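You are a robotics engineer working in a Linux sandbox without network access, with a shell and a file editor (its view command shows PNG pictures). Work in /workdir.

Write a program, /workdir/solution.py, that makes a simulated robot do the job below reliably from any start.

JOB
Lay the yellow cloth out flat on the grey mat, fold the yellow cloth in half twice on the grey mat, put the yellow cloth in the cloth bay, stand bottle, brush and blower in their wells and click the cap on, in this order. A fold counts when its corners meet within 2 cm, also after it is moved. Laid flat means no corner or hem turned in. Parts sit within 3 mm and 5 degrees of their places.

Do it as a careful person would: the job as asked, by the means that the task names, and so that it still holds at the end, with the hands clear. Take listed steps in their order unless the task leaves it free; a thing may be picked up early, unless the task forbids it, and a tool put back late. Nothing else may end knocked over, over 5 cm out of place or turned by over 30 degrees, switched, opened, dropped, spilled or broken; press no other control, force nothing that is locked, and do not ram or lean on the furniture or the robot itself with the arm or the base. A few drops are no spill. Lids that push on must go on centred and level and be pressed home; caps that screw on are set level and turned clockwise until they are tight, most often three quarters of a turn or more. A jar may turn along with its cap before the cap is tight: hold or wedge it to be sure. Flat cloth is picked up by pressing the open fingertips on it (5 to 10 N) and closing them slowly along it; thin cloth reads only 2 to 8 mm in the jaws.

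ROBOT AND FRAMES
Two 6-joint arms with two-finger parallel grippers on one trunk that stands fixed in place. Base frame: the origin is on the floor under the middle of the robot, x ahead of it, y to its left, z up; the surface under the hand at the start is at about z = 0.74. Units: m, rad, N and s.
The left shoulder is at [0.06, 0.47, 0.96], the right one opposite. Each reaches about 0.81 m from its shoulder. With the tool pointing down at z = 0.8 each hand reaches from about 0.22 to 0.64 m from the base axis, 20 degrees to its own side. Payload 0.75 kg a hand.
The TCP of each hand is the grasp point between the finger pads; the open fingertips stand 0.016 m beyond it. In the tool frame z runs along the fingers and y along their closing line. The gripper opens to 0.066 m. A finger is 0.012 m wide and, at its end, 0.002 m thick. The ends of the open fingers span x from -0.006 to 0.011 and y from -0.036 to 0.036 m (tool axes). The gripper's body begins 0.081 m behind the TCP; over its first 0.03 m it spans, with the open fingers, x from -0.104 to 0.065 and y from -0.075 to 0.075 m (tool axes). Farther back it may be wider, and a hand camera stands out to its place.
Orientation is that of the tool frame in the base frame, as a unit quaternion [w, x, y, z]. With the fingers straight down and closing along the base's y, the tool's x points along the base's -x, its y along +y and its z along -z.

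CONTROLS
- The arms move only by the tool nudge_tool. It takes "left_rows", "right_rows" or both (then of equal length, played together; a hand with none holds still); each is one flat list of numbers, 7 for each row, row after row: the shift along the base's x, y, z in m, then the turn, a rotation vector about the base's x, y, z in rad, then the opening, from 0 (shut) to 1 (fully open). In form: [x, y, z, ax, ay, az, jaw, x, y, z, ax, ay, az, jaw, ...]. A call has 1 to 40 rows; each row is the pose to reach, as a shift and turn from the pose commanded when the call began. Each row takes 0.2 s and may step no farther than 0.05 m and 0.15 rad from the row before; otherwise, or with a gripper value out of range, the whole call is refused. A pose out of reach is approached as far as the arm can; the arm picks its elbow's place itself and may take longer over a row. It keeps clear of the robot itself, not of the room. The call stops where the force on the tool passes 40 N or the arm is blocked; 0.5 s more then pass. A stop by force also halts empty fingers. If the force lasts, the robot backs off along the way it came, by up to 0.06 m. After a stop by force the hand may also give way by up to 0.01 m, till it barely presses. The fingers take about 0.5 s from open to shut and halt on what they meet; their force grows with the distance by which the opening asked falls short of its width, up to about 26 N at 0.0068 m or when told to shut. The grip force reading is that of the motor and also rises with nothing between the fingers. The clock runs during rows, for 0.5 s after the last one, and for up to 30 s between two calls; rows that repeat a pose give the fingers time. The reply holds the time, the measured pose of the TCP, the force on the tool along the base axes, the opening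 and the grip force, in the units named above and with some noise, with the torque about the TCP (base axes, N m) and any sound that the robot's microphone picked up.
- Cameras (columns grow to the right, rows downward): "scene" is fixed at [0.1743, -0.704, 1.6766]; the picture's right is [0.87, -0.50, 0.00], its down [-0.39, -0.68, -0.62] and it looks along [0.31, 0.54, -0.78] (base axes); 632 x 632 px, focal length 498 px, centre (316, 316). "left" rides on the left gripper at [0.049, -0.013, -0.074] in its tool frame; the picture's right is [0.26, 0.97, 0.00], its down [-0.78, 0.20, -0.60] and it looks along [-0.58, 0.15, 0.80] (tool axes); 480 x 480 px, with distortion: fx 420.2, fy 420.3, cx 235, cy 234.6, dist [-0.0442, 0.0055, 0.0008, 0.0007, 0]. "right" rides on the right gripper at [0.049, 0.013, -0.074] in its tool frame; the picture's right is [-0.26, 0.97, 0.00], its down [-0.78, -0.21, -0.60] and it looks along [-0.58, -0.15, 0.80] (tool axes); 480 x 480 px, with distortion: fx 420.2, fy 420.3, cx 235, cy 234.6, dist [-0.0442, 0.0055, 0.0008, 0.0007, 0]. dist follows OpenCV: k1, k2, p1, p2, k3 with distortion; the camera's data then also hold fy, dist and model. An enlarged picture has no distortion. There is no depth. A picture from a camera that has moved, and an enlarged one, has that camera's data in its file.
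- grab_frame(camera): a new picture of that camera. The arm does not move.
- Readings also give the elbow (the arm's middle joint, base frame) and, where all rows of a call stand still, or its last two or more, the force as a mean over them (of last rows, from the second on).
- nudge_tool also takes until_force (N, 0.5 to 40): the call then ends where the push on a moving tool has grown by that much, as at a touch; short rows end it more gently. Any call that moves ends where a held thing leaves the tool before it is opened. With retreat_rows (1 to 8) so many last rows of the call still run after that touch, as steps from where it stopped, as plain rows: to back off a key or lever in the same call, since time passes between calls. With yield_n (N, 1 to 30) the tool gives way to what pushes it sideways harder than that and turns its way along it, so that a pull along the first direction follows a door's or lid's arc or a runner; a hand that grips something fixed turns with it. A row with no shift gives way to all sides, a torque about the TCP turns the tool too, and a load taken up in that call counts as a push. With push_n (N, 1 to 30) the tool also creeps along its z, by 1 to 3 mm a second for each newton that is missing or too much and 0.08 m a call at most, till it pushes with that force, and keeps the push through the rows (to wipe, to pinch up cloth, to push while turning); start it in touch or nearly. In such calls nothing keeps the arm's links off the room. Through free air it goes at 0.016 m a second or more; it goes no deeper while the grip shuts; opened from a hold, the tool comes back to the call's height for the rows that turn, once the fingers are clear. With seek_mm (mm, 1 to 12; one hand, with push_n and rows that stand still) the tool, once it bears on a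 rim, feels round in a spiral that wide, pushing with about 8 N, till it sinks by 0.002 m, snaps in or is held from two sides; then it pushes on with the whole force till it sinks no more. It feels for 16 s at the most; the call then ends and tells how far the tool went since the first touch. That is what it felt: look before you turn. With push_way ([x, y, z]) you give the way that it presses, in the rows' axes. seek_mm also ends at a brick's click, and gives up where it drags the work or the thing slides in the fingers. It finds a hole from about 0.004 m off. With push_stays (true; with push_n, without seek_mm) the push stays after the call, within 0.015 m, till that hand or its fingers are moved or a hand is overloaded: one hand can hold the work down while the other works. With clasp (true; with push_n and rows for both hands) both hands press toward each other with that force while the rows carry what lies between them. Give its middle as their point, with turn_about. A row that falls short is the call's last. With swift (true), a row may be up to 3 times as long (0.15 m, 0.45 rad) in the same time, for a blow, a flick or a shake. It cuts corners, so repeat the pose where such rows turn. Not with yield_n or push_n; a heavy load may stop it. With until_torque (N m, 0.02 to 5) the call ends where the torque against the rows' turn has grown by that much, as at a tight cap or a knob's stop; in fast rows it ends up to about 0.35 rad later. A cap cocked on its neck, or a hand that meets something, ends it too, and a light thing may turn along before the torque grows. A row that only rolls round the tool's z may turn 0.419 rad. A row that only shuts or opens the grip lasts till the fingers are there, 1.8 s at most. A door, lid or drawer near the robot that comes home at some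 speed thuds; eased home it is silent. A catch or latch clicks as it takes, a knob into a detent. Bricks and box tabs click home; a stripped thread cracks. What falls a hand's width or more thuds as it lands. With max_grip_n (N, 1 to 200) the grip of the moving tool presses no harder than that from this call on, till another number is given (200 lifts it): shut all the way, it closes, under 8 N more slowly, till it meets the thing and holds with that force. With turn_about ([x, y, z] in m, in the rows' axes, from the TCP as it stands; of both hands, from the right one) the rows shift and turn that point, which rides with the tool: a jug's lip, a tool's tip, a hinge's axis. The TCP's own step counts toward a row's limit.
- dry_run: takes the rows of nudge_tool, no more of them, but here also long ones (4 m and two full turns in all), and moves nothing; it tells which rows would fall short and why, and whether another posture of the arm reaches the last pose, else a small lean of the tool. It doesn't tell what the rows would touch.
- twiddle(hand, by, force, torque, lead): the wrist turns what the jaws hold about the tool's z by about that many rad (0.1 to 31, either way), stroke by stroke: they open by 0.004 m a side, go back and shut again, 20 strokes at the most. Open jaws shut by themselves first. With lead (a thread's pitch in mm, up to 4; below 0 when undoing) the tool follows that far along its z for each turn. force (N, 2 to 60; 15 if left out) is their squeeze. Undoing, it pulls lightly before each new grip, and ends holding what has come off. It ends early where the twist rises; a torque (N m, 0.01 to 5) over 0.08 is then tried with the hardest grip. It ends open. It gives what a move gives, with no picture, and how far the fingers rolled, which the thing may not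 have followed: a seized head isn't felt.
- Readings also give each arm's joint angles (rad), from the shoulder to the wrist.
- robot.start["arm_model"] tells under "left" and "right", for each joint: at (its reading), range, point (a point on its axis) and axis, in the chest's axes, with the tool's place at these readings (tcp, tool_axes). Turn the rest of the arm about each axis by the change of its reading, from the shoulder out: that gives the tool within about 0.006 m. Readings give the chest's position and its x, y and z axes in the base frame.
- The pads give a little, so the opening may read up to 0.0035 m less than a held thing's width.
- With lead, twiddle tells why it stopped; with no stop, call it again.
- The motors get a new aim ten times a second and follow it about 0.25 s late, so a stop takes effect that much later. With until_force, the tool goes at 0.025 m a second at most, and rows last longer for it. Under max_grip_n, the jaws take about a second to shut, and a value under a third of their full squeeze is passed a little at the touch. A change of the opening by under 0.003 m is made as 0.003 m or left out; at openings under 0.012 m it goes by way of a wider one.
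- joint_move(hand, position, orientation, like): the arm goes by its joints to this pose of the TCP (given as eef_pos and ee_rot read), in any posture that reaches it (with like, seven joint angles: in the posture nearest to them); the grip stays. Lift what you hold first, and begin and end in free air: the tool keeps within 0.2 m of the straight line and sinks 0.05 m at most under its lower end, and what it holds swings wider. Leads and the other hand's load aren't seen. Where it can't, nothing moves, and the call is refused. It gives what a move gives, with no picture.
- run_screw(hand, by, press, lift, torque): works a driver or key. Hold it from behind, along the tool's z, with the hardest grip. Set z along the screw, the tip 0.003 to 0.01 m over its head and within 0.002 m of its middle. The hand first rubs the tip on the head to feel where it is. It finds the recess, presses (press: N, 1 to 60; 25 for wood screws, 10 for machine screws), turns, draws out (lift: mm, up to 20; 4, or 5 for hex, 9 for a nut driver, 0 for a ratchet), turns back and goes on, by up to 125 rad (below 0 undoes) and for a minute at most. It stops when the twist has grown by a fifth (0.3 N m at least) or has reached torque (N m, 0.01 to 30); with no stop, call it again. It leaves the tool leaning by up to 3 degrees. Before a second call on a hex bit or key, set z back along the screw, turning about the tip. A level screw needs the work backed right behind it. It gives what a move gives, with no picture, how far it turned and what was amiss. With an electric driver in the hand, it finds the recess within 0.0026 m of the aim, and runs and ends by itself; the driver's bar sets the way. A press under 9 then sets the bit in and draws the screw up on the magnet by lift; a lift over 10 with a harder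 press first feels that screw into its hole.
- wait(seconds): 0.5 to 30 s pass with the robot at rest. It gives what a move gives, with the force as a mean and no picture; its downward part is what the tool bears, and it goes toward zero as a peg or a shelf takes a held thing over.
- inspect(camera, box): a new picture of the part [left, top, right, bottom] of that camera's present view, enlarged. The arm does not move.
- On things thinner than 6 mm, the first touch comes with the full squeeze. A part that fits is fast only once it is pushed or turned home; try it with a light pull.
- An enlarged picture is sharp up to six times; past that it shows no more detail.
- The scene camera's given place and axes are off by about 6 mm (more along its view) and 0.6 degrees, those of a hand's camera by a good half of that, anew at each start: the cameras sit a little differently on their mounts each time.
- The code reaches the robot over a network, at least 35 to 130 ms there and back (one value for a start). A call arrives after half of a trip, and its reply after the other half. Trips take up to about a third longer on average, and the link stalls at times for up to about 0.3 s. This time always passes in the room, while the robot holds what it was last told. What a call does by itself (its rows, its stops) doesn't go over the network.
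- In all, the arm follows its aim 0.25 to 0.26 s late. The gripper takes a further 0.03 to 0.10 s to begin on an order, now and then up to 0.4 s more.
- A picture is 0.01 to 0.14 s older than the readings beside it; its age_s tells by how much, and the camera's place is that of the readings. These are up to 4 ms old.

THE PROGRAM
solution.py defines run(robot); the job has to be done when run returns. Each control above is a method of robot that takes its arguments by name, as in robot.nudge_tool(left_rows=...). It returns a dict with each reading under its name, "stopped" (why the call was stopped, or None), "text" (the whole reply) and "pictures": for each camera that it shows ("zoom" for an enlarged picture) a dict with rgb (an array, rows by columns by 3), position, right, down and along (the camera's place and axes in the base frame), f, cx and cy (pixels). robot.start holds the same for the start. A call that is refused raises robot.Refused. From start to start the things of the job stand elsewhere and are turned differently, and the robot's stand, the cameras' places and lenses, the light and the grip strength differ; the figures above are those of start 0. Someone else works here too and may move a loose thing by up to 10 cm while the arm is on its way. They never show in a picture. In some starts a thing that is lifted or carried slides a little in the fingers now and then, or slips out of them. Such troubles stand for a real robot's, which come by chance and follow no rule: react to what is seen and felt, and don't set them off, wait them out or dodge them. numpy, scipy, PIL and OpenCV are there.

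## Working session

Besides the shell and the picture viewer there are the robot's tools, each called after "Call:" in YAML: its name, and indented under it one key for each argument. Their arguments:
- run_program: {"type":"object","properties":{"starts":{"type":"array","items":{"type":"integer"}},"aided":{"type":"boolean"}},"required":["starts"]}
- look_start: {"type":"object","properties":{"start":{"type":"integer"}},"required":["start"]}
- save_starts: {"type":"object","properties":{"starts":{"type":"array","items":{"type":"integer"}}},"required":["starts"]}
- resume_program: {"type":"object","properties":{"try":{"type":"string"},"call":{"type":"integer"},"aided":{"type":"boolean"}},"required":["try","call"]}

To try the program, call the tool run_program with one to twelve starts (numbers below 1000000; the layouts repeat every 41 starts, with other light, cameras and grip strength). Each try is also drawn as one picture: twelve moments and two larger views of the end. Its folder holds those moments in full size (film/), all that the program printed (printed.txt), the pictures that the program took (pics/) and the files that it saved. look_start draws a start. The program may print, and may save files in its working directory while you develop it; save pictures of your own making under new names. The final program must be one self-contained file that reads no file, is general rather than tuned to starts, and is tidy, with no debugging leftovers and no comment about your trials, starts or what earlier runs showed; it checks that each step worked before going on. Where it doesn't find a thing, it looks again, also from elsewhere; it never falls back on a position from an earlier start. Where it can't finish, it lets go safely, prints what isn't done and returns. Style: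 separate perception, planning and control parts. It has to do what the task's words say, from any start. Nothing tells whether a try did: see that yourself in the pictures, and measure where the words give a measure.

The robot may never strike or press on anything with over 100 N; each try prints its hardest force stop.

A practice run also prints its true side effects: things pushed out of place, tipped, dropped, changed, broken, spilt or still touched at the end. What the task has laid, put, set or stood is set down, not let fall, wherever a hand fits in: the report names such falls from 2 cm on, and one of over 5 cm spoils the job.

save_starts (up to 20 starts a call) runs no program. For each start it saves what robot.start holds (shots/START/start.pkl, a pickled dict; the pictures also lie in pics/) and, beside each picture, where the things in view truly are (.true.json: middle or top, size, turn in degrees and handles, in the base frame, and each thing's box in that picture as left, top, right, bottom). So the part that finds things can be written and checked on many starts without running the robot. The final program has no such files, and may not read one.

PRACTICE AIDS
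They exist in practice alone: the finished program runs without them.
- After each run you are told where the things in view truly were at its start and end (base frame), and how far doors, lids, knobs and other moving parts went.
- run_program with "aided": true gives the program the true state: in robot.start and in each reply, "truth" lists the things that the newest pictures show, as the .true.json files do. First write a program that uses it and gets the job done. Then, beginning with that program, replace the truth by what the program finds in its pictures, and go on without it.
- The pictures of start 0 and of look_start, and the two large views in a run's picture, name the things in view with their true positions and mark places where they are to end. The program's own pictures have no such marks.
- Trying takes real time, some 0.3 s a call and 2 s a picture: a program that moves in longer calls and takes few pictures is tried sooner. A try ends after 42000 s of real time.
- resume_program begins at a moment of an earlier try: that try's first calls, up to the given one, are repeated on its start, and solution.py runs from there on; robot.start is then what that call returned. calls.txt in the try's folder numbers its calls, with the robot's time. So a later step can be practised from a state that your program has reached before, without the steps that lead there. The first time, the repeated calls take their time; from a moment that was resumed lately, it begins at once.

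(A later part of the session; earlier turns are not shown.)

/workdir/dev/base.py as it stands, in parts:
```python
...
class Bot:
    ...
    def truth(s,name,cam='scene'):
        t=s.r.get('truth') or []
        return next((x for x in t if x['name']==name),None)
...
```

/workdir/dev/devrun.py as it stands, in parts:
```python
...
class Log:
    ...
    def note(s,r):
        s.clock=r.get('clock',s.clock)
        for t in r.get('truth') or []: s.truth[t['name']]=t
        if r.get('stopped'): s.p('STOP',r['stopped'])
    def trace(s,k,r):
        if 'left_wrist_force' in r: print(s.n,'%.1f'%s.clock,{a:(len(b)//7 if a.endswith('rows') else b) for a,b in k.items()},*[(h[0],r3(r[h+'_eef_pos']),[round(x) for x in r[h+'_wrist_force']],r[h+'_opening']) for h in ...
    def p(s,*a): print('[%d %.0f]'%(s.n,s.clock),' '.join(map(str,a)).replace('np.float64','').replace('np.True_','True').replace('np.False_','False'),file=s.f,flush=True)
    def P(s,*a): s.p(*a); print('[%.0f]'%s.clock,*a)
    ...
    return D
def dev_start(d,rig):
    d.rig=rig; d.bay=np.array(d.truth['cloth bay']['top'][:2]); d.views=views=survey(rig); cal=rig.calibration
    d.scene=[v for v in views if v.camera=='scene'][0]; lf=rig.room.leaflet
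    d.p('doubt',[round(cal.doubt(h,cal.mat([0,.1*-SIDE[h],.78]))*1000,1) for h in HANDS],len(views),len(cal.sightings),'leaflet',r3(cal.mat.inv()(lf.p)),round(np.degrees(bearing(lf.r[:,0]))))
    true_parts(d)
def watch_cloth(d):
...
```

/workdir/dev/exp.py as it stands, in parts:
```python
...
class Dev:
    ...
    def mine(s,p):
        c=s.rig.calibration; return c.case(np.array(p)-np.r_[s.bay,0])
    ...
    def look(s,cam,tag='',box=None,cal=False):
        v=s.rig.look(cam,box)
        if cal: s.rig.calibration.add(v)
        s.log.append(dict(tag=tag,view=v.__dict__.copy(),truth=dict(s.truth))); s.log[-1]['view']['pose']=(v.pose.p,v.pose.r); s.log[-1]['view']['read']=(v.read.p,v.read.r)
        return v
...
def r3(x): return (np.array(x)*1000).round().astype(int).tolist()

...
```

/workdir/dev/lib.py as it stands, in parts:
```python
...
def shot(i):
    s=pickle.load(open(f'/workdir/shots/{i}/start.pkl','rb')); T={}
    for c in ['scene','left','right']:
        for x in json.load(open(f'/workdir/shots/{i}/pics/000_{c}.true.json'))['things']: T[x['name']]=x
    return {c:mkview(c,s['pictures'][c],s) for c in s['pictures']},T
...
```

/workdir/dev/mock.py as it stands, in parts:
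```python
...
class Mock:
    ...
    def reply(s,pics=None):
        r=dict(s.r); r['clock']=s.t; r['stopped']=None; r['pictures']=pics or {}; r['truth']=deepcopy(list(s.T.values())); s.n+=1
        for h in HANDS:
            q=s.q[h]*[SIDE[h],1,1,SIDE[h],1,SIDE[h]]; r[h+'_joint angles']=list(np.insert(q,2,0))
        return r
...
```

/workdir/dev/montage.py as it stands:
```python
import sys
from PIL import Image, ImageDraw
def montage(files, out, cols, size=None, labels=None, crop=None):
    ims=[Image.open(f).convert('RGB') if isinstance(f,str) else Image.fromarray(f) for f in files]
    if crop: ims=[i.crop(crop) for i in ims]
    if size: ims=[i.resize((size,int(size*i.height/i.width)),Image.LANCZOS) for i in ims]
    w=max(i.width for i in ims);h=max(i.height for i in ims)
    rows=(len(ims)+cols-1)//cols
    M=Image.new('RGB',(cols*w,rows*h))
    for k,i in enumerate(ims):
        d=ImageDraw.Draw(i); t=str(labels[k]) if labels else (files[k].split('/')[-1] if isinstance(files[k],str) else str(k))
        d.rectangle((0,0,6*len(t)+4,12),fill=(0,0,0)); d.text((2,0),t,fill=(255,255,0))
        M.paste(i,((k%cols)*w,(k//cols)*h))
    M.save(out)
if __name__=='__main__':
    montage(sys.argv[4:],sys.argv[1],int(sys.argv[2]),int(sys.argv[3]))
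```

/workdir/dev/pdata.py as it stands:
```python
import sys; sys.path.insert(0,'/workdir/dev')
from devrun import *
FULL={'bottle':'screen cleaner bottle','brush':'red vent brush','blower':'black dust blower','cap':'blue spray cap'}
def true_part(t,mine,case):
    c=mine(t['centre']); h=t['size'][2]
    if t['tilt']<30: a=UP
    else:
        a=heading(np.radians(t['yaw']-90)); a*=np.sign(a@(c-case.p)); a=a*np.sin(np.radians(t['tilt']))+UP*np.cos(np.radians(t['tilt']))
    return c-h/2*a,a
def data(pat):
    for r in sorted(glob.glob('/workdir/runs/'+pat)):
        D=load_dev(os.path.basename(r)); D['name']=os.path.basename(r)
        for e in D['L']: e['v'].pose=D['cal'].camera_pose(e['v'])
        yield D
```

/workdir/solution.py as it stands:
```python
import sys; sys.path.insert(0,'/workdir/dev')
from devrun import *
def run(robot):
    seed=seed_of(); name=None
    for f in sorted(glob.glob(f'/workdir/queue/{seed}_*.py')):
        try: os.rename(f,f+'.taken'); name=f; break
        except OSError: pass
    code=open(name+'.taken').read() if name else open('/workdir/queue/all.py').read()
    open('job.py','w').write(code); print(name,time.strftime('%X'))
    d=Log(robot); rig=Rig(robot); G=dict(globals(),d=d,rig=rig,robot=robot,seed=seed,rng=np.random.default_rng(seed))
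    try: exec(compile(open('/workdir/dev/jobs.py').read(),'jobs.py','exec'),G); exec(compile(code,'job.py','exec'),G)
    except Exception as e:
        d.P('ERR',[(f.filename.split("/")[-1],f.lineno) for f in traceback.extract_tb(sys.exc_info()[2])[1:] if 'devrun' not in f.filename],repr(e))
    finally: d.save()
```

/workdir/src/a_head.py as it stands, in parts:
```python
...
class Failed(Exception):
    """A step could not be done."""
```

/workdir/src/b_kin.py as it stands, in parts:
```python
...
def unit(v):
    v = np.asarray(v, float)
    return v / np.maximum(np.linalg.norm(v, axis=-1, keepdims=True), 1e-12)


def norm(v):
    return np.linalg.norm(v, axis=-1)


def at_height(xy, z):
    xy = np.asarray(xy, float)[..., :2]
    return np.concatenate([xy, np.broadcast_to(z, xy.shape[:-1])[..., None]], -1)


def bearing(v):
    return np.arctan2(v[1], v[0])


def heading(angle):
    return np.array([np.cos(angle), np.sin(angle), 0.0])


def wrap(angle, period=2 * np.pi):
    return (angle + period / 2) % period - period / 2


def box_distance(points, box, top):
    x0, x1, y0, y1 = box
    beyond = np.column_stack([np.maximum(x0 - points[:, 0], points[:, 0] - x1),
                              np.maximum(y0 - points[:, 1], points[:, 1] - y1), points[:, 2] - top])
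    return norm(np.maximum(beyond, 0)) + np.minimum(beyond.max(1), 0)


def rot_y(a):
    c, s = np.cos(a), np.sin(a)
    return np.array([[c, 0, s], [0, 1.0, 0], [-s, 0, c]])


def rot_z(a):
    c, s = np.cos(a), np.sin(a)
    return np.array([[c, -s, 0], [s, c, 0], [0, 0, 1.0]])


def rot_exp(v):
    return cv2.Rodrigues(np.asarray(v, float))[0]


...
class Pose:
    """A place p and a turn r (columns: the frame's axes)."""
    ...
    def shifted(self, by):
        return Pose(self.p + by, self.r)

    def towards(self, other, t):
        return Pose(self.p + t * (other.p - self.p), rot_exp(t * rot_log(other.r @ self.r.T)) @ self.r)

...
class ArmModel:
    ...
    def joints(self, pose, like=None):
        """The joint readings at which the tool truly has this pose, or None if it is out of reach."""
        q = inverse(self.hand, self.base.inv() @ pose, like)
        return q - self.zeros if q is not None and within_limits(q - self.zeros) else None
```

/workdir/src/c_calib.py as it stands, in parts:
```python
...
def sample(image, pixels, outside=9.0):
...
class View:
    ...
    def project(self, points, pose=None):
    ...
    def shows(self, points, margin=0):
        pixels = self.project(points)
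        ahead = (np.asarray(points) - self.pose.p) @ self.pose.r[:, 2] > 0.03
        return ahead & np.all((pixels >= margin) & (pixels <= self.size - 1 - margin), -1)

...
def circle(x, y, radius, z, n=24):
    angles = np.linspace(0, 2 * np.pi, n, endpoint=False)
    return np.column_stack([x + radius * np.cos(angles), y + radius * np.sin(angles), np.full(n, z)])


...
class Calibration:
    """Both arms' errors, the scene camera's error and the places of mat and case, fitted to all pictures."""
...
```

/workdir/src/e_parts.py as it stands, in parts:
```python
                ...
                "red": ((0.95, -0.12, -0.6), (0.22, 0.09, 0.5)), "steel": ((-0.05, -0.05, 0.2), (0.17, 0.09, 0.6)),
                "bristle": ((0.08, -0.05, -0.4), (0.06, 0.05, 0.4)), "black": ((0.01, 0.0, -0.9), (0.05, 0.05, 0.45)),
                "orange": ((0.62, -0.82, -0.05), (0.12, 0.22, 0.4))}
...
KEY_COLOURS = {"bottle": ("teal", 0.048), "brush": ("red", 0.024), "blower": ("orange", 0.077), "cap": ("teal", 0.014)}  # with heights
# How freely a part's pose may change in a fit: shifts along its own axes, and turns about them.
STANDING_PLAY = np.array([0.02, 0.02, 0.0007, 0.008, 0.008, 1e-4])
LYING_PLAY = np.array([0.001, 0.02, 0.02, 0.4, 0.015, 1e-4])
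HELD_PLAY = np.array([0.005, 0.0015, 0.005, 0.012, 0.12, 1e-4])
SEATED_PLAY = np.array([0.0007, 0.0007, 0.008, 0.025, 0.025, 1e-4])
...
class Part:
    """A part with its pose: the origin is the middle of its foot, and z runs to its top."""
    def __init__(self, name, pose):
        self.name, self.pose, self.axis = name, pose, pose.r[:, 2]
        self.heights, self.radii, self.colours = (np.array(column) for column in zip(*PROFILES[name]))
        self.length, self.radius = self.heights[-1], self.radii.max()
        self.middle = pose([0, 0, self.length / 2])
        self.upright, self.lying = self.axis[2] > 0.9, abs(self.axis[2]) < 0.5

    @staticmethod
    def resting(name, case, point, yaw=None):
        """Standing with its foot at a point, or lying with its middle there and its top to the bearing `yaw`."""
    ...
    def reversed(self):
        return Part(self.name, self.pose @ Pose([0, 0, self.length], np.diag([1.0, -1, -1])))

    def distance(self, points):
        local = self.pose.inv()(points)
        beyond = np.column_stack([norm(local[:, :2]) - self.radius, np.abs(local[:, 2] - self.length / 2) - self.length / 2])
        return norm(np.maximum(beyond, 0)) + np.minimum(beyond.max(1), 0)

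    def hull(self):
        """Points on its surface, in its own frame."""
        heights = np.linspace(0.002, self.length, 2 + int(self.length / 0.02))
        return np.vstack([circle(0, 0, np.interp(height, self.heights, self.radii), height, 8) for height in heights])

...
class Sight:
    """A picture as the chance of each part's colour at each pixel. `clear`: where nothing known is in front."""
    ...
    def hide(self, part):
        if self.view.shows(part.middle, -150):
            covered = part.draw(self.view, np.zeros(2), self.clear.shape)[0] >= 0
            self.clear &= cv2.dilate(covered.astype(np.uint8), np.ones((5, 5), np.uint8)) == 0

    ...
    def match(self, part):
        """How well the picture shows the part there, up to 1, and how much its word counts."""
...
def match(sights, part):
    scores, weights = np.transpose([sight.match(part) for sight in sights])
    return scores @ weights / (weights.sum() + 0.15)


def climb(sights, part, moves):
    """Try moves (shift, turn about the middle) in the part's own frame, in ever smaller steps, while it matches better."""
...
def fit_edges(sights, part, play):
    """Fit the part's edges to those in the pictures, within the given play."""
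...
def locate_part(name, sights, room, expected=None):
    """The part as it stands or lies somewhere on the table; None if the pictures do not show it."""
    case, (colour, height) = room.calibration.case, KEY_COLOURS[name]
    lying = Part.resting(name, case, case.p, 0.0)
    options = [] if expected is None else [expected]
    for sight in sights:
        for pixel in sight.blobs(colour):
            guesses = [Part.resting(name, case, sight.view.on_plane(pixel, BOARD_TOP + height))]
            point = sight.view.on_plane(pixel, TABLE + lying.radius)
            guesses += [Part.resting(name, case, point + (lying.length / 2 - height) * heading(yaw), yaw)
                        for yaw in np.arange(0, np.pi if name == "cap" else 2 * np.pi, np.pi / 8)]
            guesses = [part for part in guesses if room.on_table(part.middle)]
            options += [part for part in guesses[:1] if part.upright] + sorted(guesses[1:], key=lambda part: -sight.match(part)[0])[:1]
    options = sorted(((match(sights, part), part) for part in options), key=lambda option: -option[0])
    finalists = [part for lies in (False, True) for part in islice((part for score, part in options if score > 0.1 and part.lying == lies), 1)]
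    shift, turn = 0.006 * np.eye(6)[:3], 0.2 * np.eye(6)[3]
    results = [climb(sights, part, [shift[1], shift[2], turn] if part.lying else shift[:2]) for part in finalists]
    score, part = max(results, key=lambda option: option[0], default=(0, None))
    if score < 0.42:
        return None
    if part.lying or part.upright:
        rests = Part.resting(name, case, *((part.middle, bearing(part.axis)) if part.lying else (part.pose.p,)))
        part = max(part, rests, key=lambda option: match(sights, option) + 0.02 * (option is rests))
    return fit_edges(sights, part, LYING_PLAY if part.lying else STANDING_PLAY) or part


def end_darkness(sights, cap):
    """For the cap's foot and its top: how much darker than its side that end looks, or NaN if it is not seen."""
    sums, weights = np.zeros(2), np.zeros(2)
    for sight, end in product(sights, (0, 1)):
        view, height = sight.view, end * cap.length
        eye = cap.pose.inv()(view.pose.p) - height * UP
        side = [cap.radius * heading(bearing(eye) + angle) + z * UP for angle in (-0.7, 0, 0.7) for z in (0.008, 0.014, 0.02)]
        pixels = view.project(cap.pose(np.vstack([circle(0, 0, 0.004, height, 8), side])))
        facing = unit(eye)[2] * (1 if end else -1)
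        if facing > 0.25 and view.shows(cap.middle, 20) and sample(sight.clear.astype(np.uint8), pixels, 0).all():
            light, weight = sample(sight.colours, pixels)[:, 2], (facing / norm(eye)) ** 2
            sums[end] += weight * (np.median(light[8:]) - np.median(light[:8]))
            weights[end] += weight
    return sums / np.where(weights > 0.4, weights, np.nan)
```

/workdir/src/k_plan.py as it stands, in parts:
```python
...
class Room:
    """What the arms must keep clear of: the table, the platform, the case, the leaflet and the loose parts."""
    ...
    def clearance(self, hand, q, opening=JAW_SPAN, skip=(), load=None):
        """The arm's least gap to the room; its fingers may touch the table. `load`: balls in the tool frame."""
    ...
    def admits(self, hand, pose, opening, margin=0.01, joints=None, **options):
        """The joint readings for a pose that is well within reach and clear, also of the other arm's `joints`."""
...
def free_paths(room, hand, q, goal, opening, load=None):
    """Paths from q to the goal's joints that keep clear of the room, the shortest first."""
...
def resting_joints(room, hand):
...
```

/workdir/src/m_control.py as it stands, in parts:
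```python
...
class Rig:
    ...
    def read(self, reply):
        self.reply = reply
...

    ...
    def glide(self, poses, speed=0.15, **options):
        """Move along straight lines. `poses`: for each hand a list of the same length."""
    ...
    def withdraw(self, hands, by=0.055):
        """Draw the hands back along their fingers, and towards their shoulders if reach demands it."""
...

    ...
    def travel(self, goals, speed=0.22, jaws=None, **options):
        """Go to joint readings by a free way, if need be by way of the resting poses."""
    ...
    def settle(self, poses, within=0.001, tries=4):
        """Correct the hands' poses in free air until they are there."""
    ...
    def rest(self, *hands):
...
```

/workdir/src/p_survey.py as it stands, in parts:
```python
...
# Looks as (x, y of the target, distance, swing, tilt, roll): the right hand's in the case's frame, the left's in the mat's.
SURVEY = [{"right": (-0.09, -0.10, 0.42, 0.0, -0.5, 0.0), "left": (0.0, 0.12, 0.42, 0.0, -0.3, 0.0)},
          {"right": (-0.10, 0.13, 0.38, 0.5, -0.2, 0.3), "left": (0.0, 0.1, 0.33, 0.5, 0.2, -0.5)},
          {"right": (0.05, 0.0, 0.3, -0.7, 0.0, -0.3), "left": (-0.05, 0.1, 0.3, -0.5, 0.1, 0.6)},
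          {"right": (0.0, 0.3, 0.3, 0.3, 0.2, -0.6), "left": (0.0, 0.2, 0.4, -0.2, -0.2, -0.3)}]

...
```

View /tmp/lay.png

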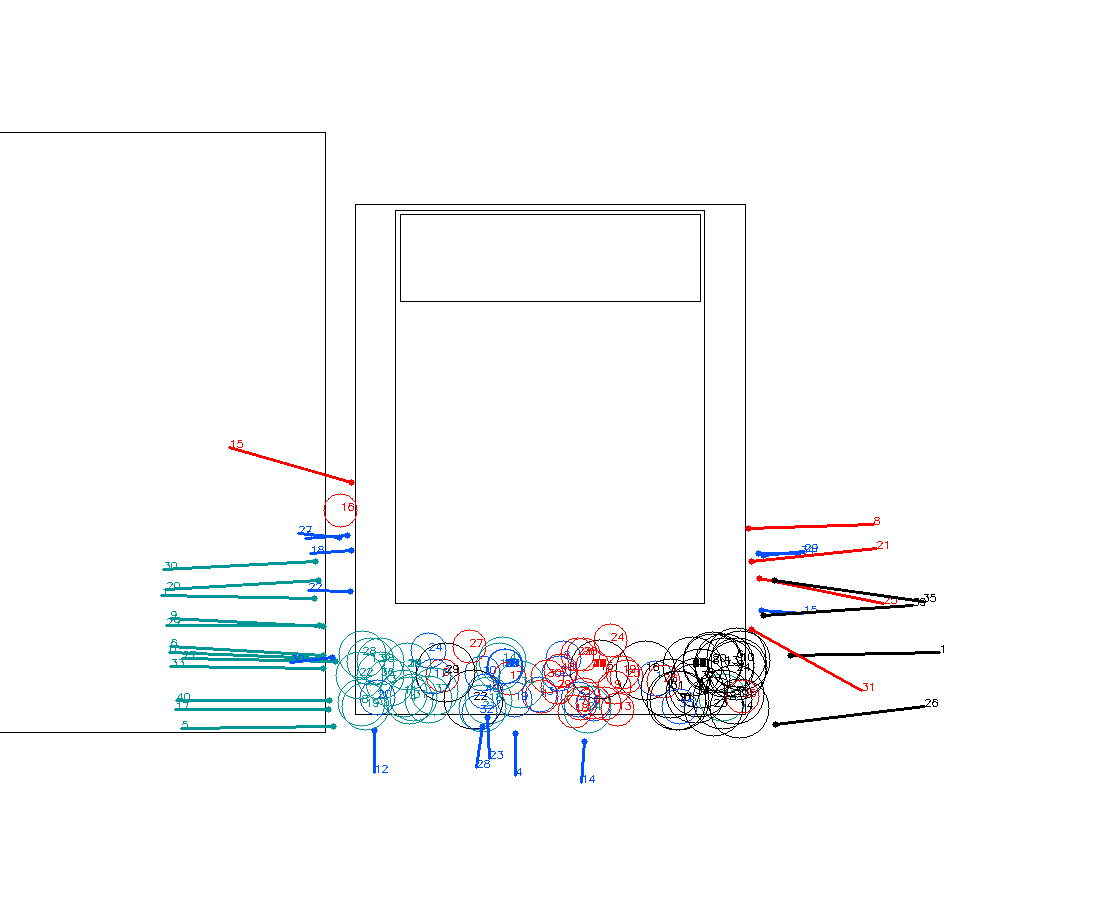

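```bash
cd /workdir; cat > src/l_plan_parts.py <<'E'
# ======================================================================================================
# Planning: moving the parts
# ======================================================================================================
# How far from its foot a part is gripped: from straight over its top, and from the side.
GRIP_HEIGHTS = {"bottle": (0.034, 0.042), "brush": (0.03, 0.036), "blower": (0.03, 0.03), "cap": (0.008, 0.015)}
SINK = 0.024  # how far a part goes into its well, and the cap over the nozzle
LIFT = SINK + 0.014
SPINS = np.arange(0, 2 * np.pi, np.pi / 12)


class Grip:
    """The right hand's fingers on both sides of a part. They point to its foot, but for `pitch` from the direction `side`."""

    def __init__(self, part, side, pitch, flip=1):
        along, across = -np.cos(pitch) * part.axis - np.sin(pitch) * side, flip * np.cross(part.axis, side)
        turn = np.column_stack([np.cross(across, along), across, along])
        tip = part.pose([0, 0, GRIP_HEIGHTS[part.name][pitch > 0]])
        if pitch > 0:
            tip = tip + along * min(0.018, (tip[2] - part.bottom - 0.0015 - 0.0055 * abs(turn[2, 0])) / -along[2])
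        self.part, self.side, self.pitch, self.flip = part, side, pitch, flip
        self.pose = Pose(tip - turn @ TIP, turn)
        self.opening = min(2 * part.radius + 0.016, JAW_SPAN)
        self.reach = 0.055 if pitch > 0 else part.length - GRIP_HEIGHTS[part.name][0] + 0.015  # from where it is approached

    def backed(self, pose):
        return pose.shifted(-self.reach * pose.r[:, 2])

    def on(self, part):
        """The same grip on the part as it is now seen."""
        return Grip(part, unit(self.side - (self.side @ part.axis) * part.axis), self.pitch, self.flip)

    def cost(self, room, pose, joints):
        """How awkward it is to take hold or to let go with the tool there; None if it cannot be done."""
        skip = (self.part.name,)
        q = room.admits("right", pose, self.opening, 0.002, joints, skip=skip)
        if q is None or any(room.admits("right", other, self.opening, 0.003, joints, skip=skip) is None
                            for other in (self.backed(pose), pose.towards(self.backed(pose), 0.5), pose.shifted(LIFT * UP))):
            return None
        tight = max(0, 1 - room.clearance("right", q, self.opening, skip) / 0.012)
        return 2 * tight + 0.15 * abs(q[3]) + 0.1 * abs(q[5]) + 2 * max(0, abs(q[5]) - 2.3, abs(q[3]) - 2.0) + 2 * max(0, 0.6 - q[4])


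def grips_on(part, attitude):
    """The grips with which a part can be brought to stand ("up") or to lie ("down")."""
    if part.upright:
        return [Grip(part, heading(spin), 0.0) for spin in SPINS]
    if part.lying:
        side = unit(UP - part.axis[2] * part.axis)
        pitches = (0.8, 0.65, 0.95) if attitude == "up" else (1.57, 1.3, 1.85, 2.1)
        return [Grip(part, side, pitch, flip) for pitch in pitches for flip in (1, -1)]
    return [Grip(part, heading(spin), 2.35, flip) for spin in SPINS[::2] for flip in (1, -1)] if attitude == "down" else []


def aligned(tool, held, place):
    """The tool's pose, turned as little as can be, that brings a part held at `held` (tool frame) to a place."""
    now = tool @ held
    swing = np.cross(now.r[:, 2], place.axis)
    turn = rot_exp(unit(swing) * np.arctan2(norm(swing), now.r[:, 2] @ place.axis)) @ now.r
    return Pose(place.pose.p, turn) @ held.inv()


def plan_move(room, joints, part, places):
    """The best grip, and the place (the first that will do) with the tool's pose there; or None."""
    for place in places:
        grips = [(cost + abs(grip.pitch - grips[0].pitch), grip) for grips in [grips_on(part, "up" if place.upright else "down")]
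                 for grip in grips for cost in [grip.cost(room, grip.pose, joints)] if cost is not None]
        options = []
        for cost, grip in sorted(grips, key=lambda option: option[0])[:1 if part.upright else 3]:
            for side in map(heading, SPINS) if place.upright else [UP]:
                turn = Grip(place, side, grip.pitch, grip.flip).pose.r
                pose = Pose(place.pose.p - turn @ grip.pose.inv()(part.pose.p), turn)
                more = grip.cost(room, pose, joints)
                if more is not None:
                    options.append((cost + more + 0.1 * grip.pose.gap(pose)[1], grip, place, pose))
        if options:
            return min(options, key=lambda option: option[0])[1:]
    return None


def in_the_way(room, part):
    """Whether a part is where the cloth, or a hand that holds it, has to go."""
    points = part.pose(part.hull())
    margin = 0.08 if points[:, 2].max() > TABLE + 0.05 else 0.015
    return bool(box_distance(room.calibration.mat.inv()(points), (-MAT_HALF, MAT_HALF) * 2, 1.0).min() < margin
                or box_distance(room.calibration.case.inv()(points), (-0.1, 0.16, -0.1, 0.2), 1.0).min() < 0)


def parking_places(room, part, sights, yaws=(None,)):
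    """Bare places beside the case for a part to stand at, or to lie at with these bearings; the best first."""
    case, options = room.calibration.case, []
    spots = [(-0.143, y) for y in np.arange(-0.105, 0.05, 0.015)] if yaws == (None,) else []
    for x, y in spots + list(product(np.arange(-0.16, 0.0, 0.025), (-0.175, -0.2, -0.225))):
        for yaw in yaws:
            place = Part.resting(part.name, case, case([x, y, 0]), yaw)
            points = place.pose(place.hull())
            gap = min([other.distance(points).min() for other in room.parts.values() if other.name != part.name] + [0.05])
            on_board = place.bottom > TABLE + 0.004
            ground = at_height(np.vstack([points, circle(*place.middle[:2], 0.025, 0, 12)[:0 if on_board else 12]]), place.bottom)
            if (gap > 0.02 and not in_the_way(room, place) and is_bare(sights, ground)
                    and (on_board or box_distance(case.inv()(points), BOARD_BOX, 1.0).min() > 0.008)):
                options.append((0.3 * norm(place.middle - part.middle) - 3 * gap + max(0, x + 0.11) + 2 * max(0, 0.3 - place.middle[0]), place))
    return [place for _, place in sorted(options, key=lambda option: option[0])]


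def seat_of(room, name):
    """The part as it sits when the job is done."""
    x, y, _ = WELLS["bottle" if name == "cap" else name]
    return Part(name, Pose(room.calibration.case([x, y, BAY_FLOOR + (CAP_SEAT if name == "cap" else 0)]), np.eye(3)))
E
cat > src/o_parts.py <<'E'
# ======================================================================================================
# Control: the parts
# ======================================================================================================
class PartWork:
    """Finds the parts, moves them out of the cloth's way, and seats them; all with the right hand."""
    SQUEEZE = {"bottle": 14, "brush": 14, "blower": 10, "cap": 10}
    # Where a missing part is looked for: x and y in the case's frame, and the swing of the view.
    SEARCH = [(-0.13, -0.12, -0.9), (-0.13, 0.1, 0.9), (-0.14, 0.0, 0.0), (0.05, 0.0, 0.0), (0.0, 0.25, 0.3), (0.0, -0.22, -0.3),
              (0.2, 0.0, 0.0), (-0.1, 0.4, 0.5)]

    def __init__(self, rig, views):
        self.rig, self.room, self.calibration = rig, rig.room, rig.calibration
        self.held = None  # the pose of the part in the hand, in the tool's frame
        self.overview = [Sight(view, self.calibration) for view in views if view.camera == "right"][:4]
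        for name in ("blower", "bottle", "brush", "cap"):
            part = locate_part(name, self.overview, self.room)
            if part is not None:
                self.room.parts[name] = part
                for sight in self.overview:
                    sight.hide(part)

    # ------------------------------------------------------------------------------------------ looking
    def sights(self, views, name):
        return [Sight(view, self.calibration, [part for part in self.room.parts.values() if part.name != name]) for view in views]

    def look_at(self, name, target, distance, **how):
        return self.sights(self.rig.sight({"right": target}, distance, **how), name)

    def search(self, name):
        """Look for a part where it last was, then all round the case."""
        last = self.room.parts.get(name)
        looks = [(self.calibration.case([x, y, TABLE]), swing) for x, y, swing in self.SEARCH]
        for target, swing in ([] if last is None else [(at_height(last.middle, TABLE), 0.0)]) + looks:
            sights = self.look_at(name, target, 0.34, swing=swing, tilt=-0.2)
            part = locate_part(name, sights, self.room) if sights else None
            if part is not None:
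                self.room.parts[name] = part
                return part
        self.room.parts.pop(name, None)
        raise Failed(f"the {name} is not to be seen")

    def examine(self, name):
        """The part as a close look shows it; the cap's open end is told from its darkness."""
        part = self.room.parts.get(name) or self.search(name)
        for _ in range(3):
            swings = [0.0]
            if name == "cap" and part.lying:
                swings = [wrap(bearing(way * part.axis) - bearing(part.middle - SHOULDER["right"])) for way in (1, -1)]
            sights = [sight for swing in swings for sight in
                      self.look_at(name, part.middle, 0.2, swing=np.clip(swing, -2.5, 2.5), tilt=0.15 if len(swings) > 1 else -0.2)]
            seen = locate_part(name, sights, self.room, part) if sights else part
            if seen is not None and (norm(seen.middle - part.middle) < 0.03 or name != "cap"):
                self.room.parts[name] = right_way_round(sights, seen, self.calibration.case) if name == "cap" else seen
                return self.room.parts[name]
            part = self.room.parts[name] = seen or self.search(name)
        raise Failed(f"the {name} does not stay in its place")

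    # ------------------------------------------------------------------------------------------- moving
    def go_over(self, pose, **options):
        self.rig.travel({"right": self.rig.arm("right").joints(pose)}, hold=1, **options)

    def holds(self, part):
        return abs(self.rig.opening["right"] + 0.001 - 2 * part.radii[1]) < 0.005

    def pick(self, grip):
        """Look once more from over the part, take it and lift it."""
        rig, name = self.rig, grip.part.name
        self.go_over(grip.backed(grip.pose), jaws={"right": grip.opening / JAW_SPAN})
        view = rig.look("right")
        self.calibration.add(view)
        part = follow_part(self.sights([view], name), grip.part)
        if part is None:
            raise Failed(f"the {name} is no longer there")
        self.room.parts[name], grip = part, grip.on(part)
        rig.settle({"right": grip.backed(grip.pose)}, 0.003, 1)
        near = grip.pose.shifted(-0.004 * grip.pose.r[:, 2])
        stopped = rig.glide({"right": [near]}, 0.07)
        if stopped or rig.tool("right").gap(near)[0] > 0.007:
            rig.glide({"right": [grip.backed(grip.pose)]}, 0.07)
            raise Failed(f"something is in the way of the fingers at the {name}")
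        rig.settle({"right": grip.pose}, 0.001, 2)
        rig.grip({"right": 0.0}, 1, max_grip_n=self.SQUEEZE[name])
        tool = rig.tool("right")
        held = tool.inv() @ part.pose
        planned = grip.pose.inv() @ part.pose
        self.held = Pose([held.p[0], 0.0, held.p[2]], planned.r)
        if not self.holds(part):
            self.let_go(grip)
            raise Failed(f"the grip missed the {name}")
        del self.room.parts[name]
        rig.load["right"] = np.column_stack([self.held(part.hull()), np.zeros(len(part.hull()))])
        rig.glide({"right": [tool.shifted((BAY_FLOOR + LIFT - part.bottom) * UP)]}, 0.07)

    def look_in_hand(self, part):
        """Measure how the part sits in the fingers, and improve the calibration from the same picture."""
        rig = self.rig
        view = rig.look("right")
        self.calibration.add(view)
        tool = rig.tool("right")
        seen = held_part(self.sights([view], part.name), Part(part.name, tool @ self.held), tool) if self.holds(part) else None
        if seen is None:
            raise Failed(f"the {part.name} has slipped")
        self.held = tool.inv() @ seen.pose

    def let_go(self, grip):
        rig = self.rig
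        self.room.parts[grip.part.name] = Part(grip.part.name, rig.tool("right") @ self.held)
        self.held = rig.load["right"] = None
        rig.grip({"right": grip.opening / JAW_SPAN}, 2, max_grip_n=200)
        rig.withdraw(["right"], grip.reach)

    def move(self, part, places):
        """Take a part to the first of the places that the arm can; a seat is felt into."""
        rig = self.rig
        plan = plan_move(self.room, rig.joints, part, places)
        if plan is None:
            return None
        grip, place, pose = plan
        self.pick(grip)
        try:
            self.go_over(aligned(pose, self.held, place).shifted(LIFT * UP), speed=0.15)
            self.look_in_hand(part)
            self.lower(place, pose)
        except Failed:
            self.set_aside(grip)
            raise
        self.let_go(grip)
        return place

    def lower(self, place, pose):
        rig = self.rig
        if place.bottom > BOARD_TOP + 0.002:
            return self.sink(place.name, pose)
        pose = aligned(pose, self.held, place)
        rig.glide({"right": [pose.shifted(0.006 * UP)]}, 0.06)
        rig.settle({"right": pose.shifted(0.004 * UP)}, 0.002, 1)
        rig.glide({"right": [pose.shifted(-0.002 * UP)]}, 0.025)

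    def sink(self, name, pose):
        """Lower the held part into its well, or the cap over the nozzle; where it lands on the rim, look and try again."""
        rig = self.rig
        for tries in range(4):
            seat = seat_of(self.room, name)
            pose = aligned(pose, self.held, seat)
            rig.glide({"right": [pose.shifted((SINK + 0.006) * UP)]}, 0.04)
            rig.settle({"right": pose.shifted((SINK + 0.003) * UP)}, 0.0006, 3)
            if tries >= 2:
                rig.grip({"right": 0.0}, 2, push_n=8, push_way=[0, 0, -1], seek_mm=5)
            else:
                rig.glide({"right": [pose.shifted((SINK - 0.011) * UP)]}, 0.02)
            if not self.holds(seat):
                raise Failed(f"the {name} has slipped")
            if rig.tool("right").p[2] < pose.p[2] + SINK - 0.006:
                rig.glide({"right": [pose.shifted(-0.003 * UP)]}, 0.03)
                if rig.tool("right").p[2] < pose.p[2] + 0.006:
                    return
            rig.glide({"right": [pose.shifted(LIFT * UP)]}, 0.04)
            self.look_in_hand(seat)
        raise Failed(f"the {name} does not go in")

    def set_aside(self, grip):
        """After a failure: set what is still in the fingers down at a bare place, and let go."""
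        rig, part = self.rig, grip.part
        if rig.opening["right"] > 0.003:
            tool = rig.tool("right")
            now = Part(part.name, tool @ self.held)
            rig.glide({"right": [tool.shifted(max(0.002, BAY_FLOOR + LIFT - now.bottom) * UP)]}, 0.06)
            yaws = (None,) if abs(now.axis[2]) > 0.7 else (bearing(now.axis),)
            poses = [aligned(tool, self.held, place) for place in parking_places(self.room, part, self.overview, yaws)]
            pose = next((pose for pose in poses if grip.cost(self.room, pose, rig.joints) is not None), grip.pose)
            self.go_over(pose.shifted(LIFT * UP), speed=0.15)
            rig.glide({"right": [pose.shifted(-0.002 * UP)]}, 0.04)
            self.let_go(grip)
        else:
            self.held = rig.load["right"] = None
            rig.grip({"right": 1.0}, 1, max_grip_n=200)

    # --------------------------------------------------------------------------------------------- steps
    def park(self, part):
        """Stand a part at a bare place; if no grip allows that, lay it down so that one will."""
        yaws = tuple(bearing(self.calibration.case.r[:, 0]) + np.array([0.5, -0.5, 0.25, -0.25, 0.0]) * np.pi)
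        if not (self.move(part, parking_places(self.room, part, self.overview)[:8])
                or self.move(part, parking_places(self.room, part, self.overview, yaws)[:20])):
            raise Failed(f"the {part.name} is out of reach")

    def clear_the_way(self):
        for name in PROFILES:
            for _ in range(5):
                try:
                    if not in_the_way(self.room, self.room.parts.get(name) or self.search(name)):
                        break
                    part = self.examine(name)
                    if in_the_way(self.room, part):
                        self.park(part)
                except Failed as trouble:
                    print("clearing the way:", trouble)

    def press_cap(self):
        """Press the cap home with the shut fingertips."""
        rig, top = self.rig, seat_of(self.room, "cap").pose([0, 0, PROFILES["cap"][-1][0]])
        tool = rig.tool("right")
        pose = Pose(top - tool.r @ TIP, tool.r)
        rig.glide({"right": [pose.shifted(0.015 * UP)]}, 0.06, jaws={"right": 0.0}, hold=3)
        rig.settle({"right": pose.shifted(0.009 * UP)}, 0.001, 2)
        rig.glide({"right": [pose.shifted(0.002 * UP)]}, 0.02)
        rig.grip({"right": 0.0}, 12, push_n=25, push_way=[0, 0, -1])
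        rig.glide({"right": [pose.shifted(0.025 * UP)]}, 0.06)

    def sits(self, name):
        """Whether a look shows the part home in its seat."""
        seat = seat_of(self.room, name)
        sights = self.look_at(name, seat.middle, 0.2, tilt=0.25)
        seen = fit_edges(sights, seat, SEATED_PLAY) if sights and match(sights, seat) > 0.3 else None
        self.seen = seen
        return seen is not None and norm(seen.middle - seat.middle) < 0.0025

    def seat(self, name):
        """Bring a part to its seat, by way of standing it up if need be."""
        for _ in range(8):
            try:
                part = self.examine(name)
                if not part.upright:
                    self.park(part)
                    continue
                if not self.move(part, [seat_of(self.room, name)]):
                    raise Failed(f"the {name} is out of reach")
                if name == "cap":
                    self.press_cap()
                if self.sits(name):
                    return
            except Failed as trouble:
                print(f"seating the {name}:", trouble)
        raise Failed(f"the {name} is not in its place")
E
python - <<'E'
import re
p='/workdir/src/e_parts.py'; s=open(p).read()
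s=s.replace('"black": ((0.01, 0.0, -0.9), (0.05, 0.05, 0.45))','"black": ((0.01, 0.0, -0.75), (0.05, 0.05, 0.45))')
s=s.replace('''        self.upright, self.lying = self.axis[2] > 0.9, abs(self.axis[2]) < 0.5
''','''        self.upright, self.lying = self.axis[2] > 0.9, abs(self.axis[2]) < 0.5
        self.bottom = (pose.p[2] + self.heights * self.axis[2] - self.radii * norm(self.axis[:2]))[:3].min()
''')
s=s.replace('''    if score < 0.42:
        return None
''','''    if score < LEAST_MATCH[name]:
        return None
''')
s=s.replace('''# How freely''','''LEAST_MATCH = {"bottle": 0.42, "brush": 0.3, "blower": 0.3, "cap": 0.35}
# How freely''')
s=s.replace('''def end_darkness(''','''def follow_part(sights, part):
    """A resting part, measured anew; None if it is not within a few millimetres of where it was."""
    shift, turn = 0.004 * np.eye(6)[:3], 0.1 * np.eye(6)[3]
    score, moved = climb(sights, part, [shift[1], shift[2], turn] if part.lying else shift[:2])
    if score < LEAST_MATCH[part.name] - 0.05 or norm(moved.middle - part.middle) > 0.012:
        return None
    return fit_edges(sights, moved, LYING_PLAY if part.lying else STANDING_PLAY) or moved


def held_part(sights, part, tool):
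    """A part in the fingers, measured anew: it may have slid and turned between the pads. None if it is not seen."""
    part = Part(part.name, Pose(part.pose.p, np.column_stack([np.cross(tool.r[:, 1], part.axis), tool.r[:, 1], part.axis])))
    score, part = climb(sights, part, np.diag([0.002, 0, 0.004, 0, 0.08, 0])[::2])
    return fit_edges(sights, part, HELD_PLAY) if score > 0.25 else None


def is_bare(sights, points):
    """Whether the pictures show nothing but table or board at these points, as far as they show them."""
    for sight in sights:
        pixels = sight.view.project(points)
        seen = sight.view.shows(points, 2) & (sample(sight.clear.astype(np.uint8), pixels, 0) > 0)
        points = points[~(seen & (sample(sight.bare, pixels, 0) > 0.25))]
    return len(points) < 3


def end_darkness(''')
s+='''

def right_way_round(sights, cap, case):
    """The cap with its open end as its foot. An end that is not seen counts as half dark."""
    foot, top = end_darkness(sights, cap)
    if not cap.lying:
        return cap.reversed() if (top if cap.upright else -foot + 1.0) > 0.5 else cap
    inward = 0.1 * np.sign(cap.axis @ (cap.middle - case.p))
    return cap if np.nan_to_num(foot, nan=0.75) + inward > np.nan_to_num(top, nan=0.75) else cap.reversed()
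'''
s=s.replace('''np.diag([0.002, 0, 0.004, 0, 0.08, 0])[::2])''','''np.diag([0.002, 0, 0.004, 0, 0.08, 0])[::2])''')
open(p,'w').write(s)
p='/workdir/src/p_survey.py'; s=open(p).read()
s=s.replace('''SURVEY = [{"right": (-0.09, -0.10, 0.42, 0.0, -0.5, 0.0), "left": (0.0, 0.12, 0.42, 0.0, -0.3, 0.0)},
          {"right": (-0.10, 0.13, 0.38, 0.5, -0.2, 0.3), "left": (0.0, 0.1, 0.33, 0.5, 0.2, -0.5)},
          {"right": (0.05, 0.0, 0.3, -0.7, 0.0, -0.3), "left": (-0.05, 0.1, 0.3, -0.5, 0.1, 0.6)},
''','''SURVEY = [{"right": (-0.13, 0.0, 0.42, 0.0, -0.35, 0.0), "left": (0.0, 0.12, 0.42, 0.0, -0.3, 0.0)},
          {"right": (-0.12, -0.13, 0.38, -0.8, -0.15, 0.0)},
          {"right": (-0.12, 0.13, 0.38, 0.7, -0.15, 0.0), "left": (0.0, 0.1, 0.33, 0.5, 0.2, -0.5)},
          {"right": (0.05, 0.0, 0.3, -0.7, 0.0, -0.3), "left": (-0.05, 0.1, 0.3, -0.5, 0.1, 0.6)},
''')
open(p,'w').write(s)
E
sed -n 1,60p dev/exp.py | grep -n "true_parts" -A14 | head -40; grep -n "def true_parts" -A14 dev/exp.py
```

```text
168:def true_parts(d):
169-    for n,t in d.truth.items():
170-        if n.split()[-1] in ('bottle','brush','blower','cap') and 'size' in t:
171-            c=d.mine(t['centre']); h=t['size'][2]; r=t['size'][0]/2
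172-            d.rig.room.parts[n]=Cyl(c-h/2*UP,UP,r,h) if t['tilt']<30 else Cyl(c-r*UP,UP,h/2,2*r)
173-LEANS=[np.zeros(3)]+[size*heading(a) for size in np.arange(.08,1.1,.08) for a in np.arange(12)*np.pi/6]
174-def leaning(f,ln): return rot_exp(np.cross(ln,UP))@tool_turn(f)
175-def hold2(rig,h,p,f,ln=np.zeros(3),margin=.012,opening=.025):
176-    out=unit(at_height(p-SHOULDER[h],0))
177-    for e in LEANS:
178-        P=at_tip(p,leaning(f,ln+e)); q=rig.arm(h).joints(P)
179-        if q is not None and rig.arm(h).joints(P.shifted(.012*out)) is not None and rig.room.clearance(h,q,opening)>=margin: return P,ln+e
180-    raise Failed('no hold %s %s'%(h,p))
181-def arc(rig,h,e,f0,f1,height,l0,n=10):
182-    g=rig.tip(h); l1=hold2(rig,h,e,f1)[1]
```

```bash
cd /workdir; python - <<'E'
p='/workdir/src/e_parts.py'; s=open(p).read()
s=s.replace('''        return cap.reversed() if (top if cap.upright else -foot + 1.0) > 0.5 else cap
''','''        hollow = np.nanmax([foot, top, 0.0]) > 0.5
        return cap.reversed() if hollow == cap.upright else cap
''')
open(p,'w').write(s)
p='/workdir/dev/exp.py'; s=open(p).read()
a=s.index('def true_parts(d):'); b=s.index('LEANS=[np.zeros(3)]')
s=s[:a]+'''FULL={'bottle':'screen cleaner bottle','brush':'red vent brush','blower':'black dust blower','cap':'blue spray cap'}
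def part_of(n,t,mine,case):
    c=mine(t['centre']); h=t['size'][2]
    if t['tilt']<30: return Part(n,Pose(c-h/2*UP,np.eye(3)))
    if t['tilt']>150: return Part(n,Pose(c-h/2*UP,np.eye(3))).reversed()
    a=heading(np.radians(t['yaw']-90)); a*=np.sign(a@(c-case.p)); R=rot_z(bearing(a))@rot_y(np.pi/2)
    return Part(n,Pose(c-h/2*a,R))
def true_parts(d):
    for n,f in FULL.items():
        if f in d.truth: d.rig.room.parts[n]=part_of(n,d.truth[f],d.mine,d.rig.calibration.case)
'''+s[b:]
open(p,'w').write(s)
E
grep -n "^LEANS\|^def \|^class " dev/exp.py | head -50; head -8 dev/exp.py
cat > dev/t_pplan.py <<'E'
from pdata import *
import lib
lib.is_bare=lambda s,p:True
for i in map(int,sys.argv[1].split(',')) if len(sys.argv)>1 else range(41):
    V,T=shot(i); bay=np.array(T['cloth bay']['top'][:2]); cal=Calibration(np.r_[bay+[.012,.35],0],np.r_[bay,0]); room=Room(cal)
    room.leaflet=Pose([bay[0]+.2,0,0],np.eye(3)); room.leaflet_half=.23
    for n,f in FULL.items():
        if f in T: room.parts[n]=part_of(n,T[f],np.array,cal.case)
    J={h:resting_joints(room,h) for h in HANDS}; out=[]; t0=time.time()
    yaws=tuple(np.array([0.5, -0.5, 0.25, -0.25, 0.0]) * np.pi)
    def do(part,places,tag):
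        p=plan_move(room,J,part,places)
        if p is None: return None
        g,pl,pose=p; c1,c2=g.cost(room,g.pose,J),g.cost(room,pose,J); del room.parts[part.name]
        held=g.pose.inv()@part.pose; load=np.column_stack([held(part.hull()),np.zeros(len(part.hull()))]); arm=cal.arm['right']
        q0=arm.joints(g.pose.shifted((BAY_FLOOR+LIFT-part.bottom)*UP)); q1=arm.joints(pose.shifted(LIFT*UP))
        path=next(free_paths(room,'right',q0,q1,2*part.radius,load),None) if q0 is not None else None
        hi=max(arm.tool(q)(load[:,:3])[:,2].min() for q in path)-TABLE if path is not None else -1
        room.parts[part.name]=pl; out.append('%s%s(%.2f %.1f %.1f h%.0f%s)'%(part.name[:3],tag,g.pitch,c1,c2,hi*1000,' @%s'%r3(cal.case.inv()(pl.middle)[:2]) if tag!='=' else '')); return pl
    def park(part): return do(part,parking_places(room,part,[])[:8],'^') or do(part,parking_places(room,part,[],yaws)[:20],'_')
    for n in list(room.parts):
        for _ in range(3):
            if in_the_way(room,room.parts[n]) and not park(room.parts[n]): out.append('FAIL '+n); break
    out.append('|')
    for n in [n for n in PROFILES if n in room.parts]:
        for _ in range(3):
            if not room.parts[n].upright and not park(room.parts[n]): out.append('FAIL '+n); break
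        if not do(room.parts[n],[seat_of(room,n)],'='): out.append('FAIL seat '+n)
    print(i,'%.0fs'%(time.time()-t0),*out)
E
cd dev; python t_pplan.py 0,1,4,12,15,16,24,35
```

```text
5:class Dev:
65:def at_tip(point,turn): return Pose(point-turn@TIP,turn)
66:def seed_of():
68:def pinch_turn(rig,h,g,closing,slop=(0,.2,-.2,.4,-.4,.6,-.6,.8,-.8)):
79:def pinch(d,h,g,R,jaw=.6,n=6,look=False,rows=8):
88:def turn_for(rig,h,g,facing,slop=(0,.2,-.2,.4,-.4,.6,-.6,.8,-.8,1.1,-1.1)):
97:def pinch2(d,G,jaw=.6,n=6,look=False,rows=8):
105:def wend(rig,h,poses):
112:def r3(x): return (np.array(x)*1000).round().astype(int).tolist()
114:def park(rig,h): return rig.arm(h).joints(Pose([.36,-.42*SIDE[h],1.05],tool_turn(0,0)))
117:def holdp(rig,h,p,facing,t=.3):
122:def gap(rig): return norm(rig.tip('left')-rig.tip('right'))
123:def in_tool(d,h,k): return r3(d.rig.tool(h).inv()(d.cloth()[0][k])-TIP)
124:def lay_curve(n=8,p=1.45):
126:def tilted(rig,h,p,facing,t=0.):
131:def lean(R,direction,angle):
134:def pinch3(d,G,jaw,n=6,look=False,rows=4):
144:def hold(rig,h,p,facing,ln=(0,0,0)):
151:def pinch4(d,G,jaw,n=6,look=False,rows=4,shift=None):
163:class Cyl:
169:def part_of(n,t,mine,case):
175:def true_parts(d):
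178:LEANS=[np.zeros(3)]+[size*heading(a) for size in np.arange(.08,1.1,.08) for a in np.arange(12)*np.pi/6]
179:def leaning(f,ln): return rot_exp(np.cross(ln,UP))@tool_turn(f)
180:def hold2(rig,h,p,f,ln=np.zeros(3),margin=.012,opening=.025):
186:def arc(rig,h,e,f0,f1,height,l0,n=10):
189:def lean_of(R): v=at_height(R[:,2],0); return unit(v)*np.arcsin(min(1,norm(v)))
190:def lay(rig,h,e,way,f,length,travel,l1,p=1.8,n=8,z0=None):
"""helpers for experiments"""
import sys,time; sys.path.insert(0,'/workdir/dev')
from lib import *
from PIL import Image
class Dev:
    def __init__(s,robot,state=None):
        s.robot=robot; s.rig=Rig(robot); s.log=[]; s.t0=time.time(); s.f=open('log.txt','w'); s.truth={}
        s.note(robot.start); s.robot_start=robot.start
0 2s bot^(0.80 1.2 0.0 h170 @[-110, -175]) bru^(0.00 0.0 0.0 h52 @[-143, 45]) | bot=(0.00 0.0 0.3 h58) bru=(0.00 0.0 1.0 h64) blo=(0.00 0.0 1.0 h63) cap=(0.00 0.9 1.2 h142)
1 2s bot^(0.95 0.1 0.7 h115 @[-35, -175]) | bot=(0.00 0.0 0.3 h55) bru=(0.00 0.1 1.0 h67) blo^(0.80 1.2 0.0 h109 @[-135, -200]) blo=(0.00 0.0 1.0 h58) cap=(0.00 0.8 1.3 h138)
4 2s bot^(0.00 0.0 0.0 h52 @[-143, 45]) | bot=(0.00 0.0 0.3 h65) bru=(0.00 0.1 1.0 h64) blo=(0.00 0.0 1.0 h63) cap_(1.85 0.0 0.1 h113 @[-160, -175]) cap^(0.95 0.3 1.3 h115 @[-160, -175]) cap=(0.00 0.1 1.3 h134)
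12 2s | bot=(0.00 0.1 0.3 h65) bru=(0.00 0.1 1.0 h64) blo=(0.00 0.0 1.0 h63) cap_(1.85 0.1 0.1 h113 @[-160, -175]) cap^(0.95 0.3 1.3 h115 @[-160, -175]) cap=(0.00 0.1 1.3 h134)
15 2s bru^(0.80 0.9 0.0 h110 @[-143, 45]) | bot=(0.00 0.0 0.3 h65) bru=(0.00 0.1 1.0 h64) blo=(0.00 0.1 1.0 h65) cap^(0.95 0.1 1.1 h115 @[-110, -175]) cap=(0.00 0.0 1.3 h131)
16 2s bot^(0.00 0.1 0.1 h147 @[-110, -175]) bru^(0.00 0.1 0.1 h87 @[-35, -175]) | bot=(0.00 0.0 0.3 h149) bru=(0.00 0.0 1.0 h53) blo=(0.00 0.1 1.0 h64) cap=(0.00 1.0 1.2 h139)
24 1s | bot=(0.00 0.1 0.3 h178) bru=(0.00 0.0 1.0 h63) blo=(0.00 0.0 1.0 h64) cap=(0.00 0.7 1.2 h135)
35 2s bot^(0.00 0.0 0.0 h52 @[-143, 45]) | bot=(0.00 0.0 0.3 h65) bru=(0.00 0.0 1.0 h63) blo^(0.80 1.0 0.0 h109 @[-110, -200]) blo=(0.00 0.0 1.0 h57) cap=(0.00 0.9 1.3 h140)
```

```bash
cd /workdir; cat >> dev/devrun.py <<'E'
def watch_parts(d):
    def true(n):
        t=d.truth.get(FULL[n]); 
        return (d.mine(t['centre']),round(t['tilt'],1)) if t else (np.zeros(3),None)
    def err(part): c,tilt=true(part.name); return 'err',(np.round((part.middle-c)*1e4)/10).tolist(),'tilt',tilt,'seen',round(np.degrees(np.arccos(np.clip(part.axis[2],-1,1))),1)
    d.perr=err
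    d.wrap(PartWork,'examine',lambda w,r,n:d.p('examined',n,r3(w.calibration.case.inv()(r.middle)[:2]),*err(r)))
    d.wrap(PartWork,'search',lambda w,r,n:d.P('searched',n,*err(r)))
    d.wrap(PartWork,'pick',lambda w,r,g:d.p('picked',g.part.name,'pitch',g.pitch,'opening',w.rig.opening['right'],w.rig.reply['right_grasp_force'],'held',r3(w.held.p)))
    d.wrap(PartWork,'look_in_hand',lambda w,r,p:d.p('in hand',(np.round(w.held.p*1e4)/10).tolist(),*err(Part(p.name,w.rig.tool('right')@w.held))))
    d.wrap(PartWork,'let_go',lambda w,r,g:d.p('let go',g.part.name,r3(w.calibration.case.inv()(w.room.parts[g.part.name].pose.p))))
    d.wrap(PartWork,'sits',lambda w,r,n:d.P('sits',n,r,'true',(np.round((true(n)[0]-seat_of(w.room,n).middle)*1e4)/10).tolist(),true(n)[1],*(err(w.seen) if w.seen else ())))
    d.wrap(PartWork,'press_cap'); d.wrap(PartWork,'sink'); d.wrap(PartWork,'set_aside')
E
python - <<'E'
p='/workdir/dev/devrun.py'; s=open(p).read()
s=s.replace('''        if r.get('stopped'): s.p('STOP',r['stopped'])
''','''        if r.get('stopped'): s.p('STOP',r['stopped'])
        for k in r:
            if 'sound' in k or 'hear' in k: s.p('SOUND',k,r[k])
''')
s=s.replace('''round(np.degrees(bearing(lf.r[:,0]))))
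    true_parts(d)''','''round(np.degrees(bearing(lf.r[:,0]))))
    if parts: true_parts(d)''').replace('def dev_start(d,rig):','def dev_start(d,rig,parts=True):')
open(p,'w').write(s)
E
cat > queue/all.py <<'E'
dev_start(d,rig,False); d.stage='parts'; watch_parts(d); t0=time.process_time()
pw=PartWork(rig,d.views); d.p('found in %.1f'%(time.process_time()-t0),*[(n,d.perr(p),round(match([Sight(s.view,rig.calibration) for s in pw.overview],p),2)) for n,p in rig.room.parts.items()])
pw.clear_the_way(); d.p('cleared')
for n in PROFILES:
    d.stage=n; pw.seat(n)
    if n=='cap': d.p(rig.reply['text'])
rig.rest('right')
E
cd dev; python mock.py 0 /workdir/solution.py 2>&1 | tail
```

```text
seating the bottle: the bottle is not to be seen
seating the bottle: the bottle is not to be seen
seating the bottle: the bottle is not to be seen
seating the bottle: the bottle is not to be seen
seating the bottle: the bottle is not to be seen
seating the bottle: the bottle is not to be seen
seating the bottle: the bottle is not to be seen
[786] ERR [('job.py', 5), ('o_parts.py', 233)] Failed('the bottle is not in its place')
real 51
sim 786 calls 467
```

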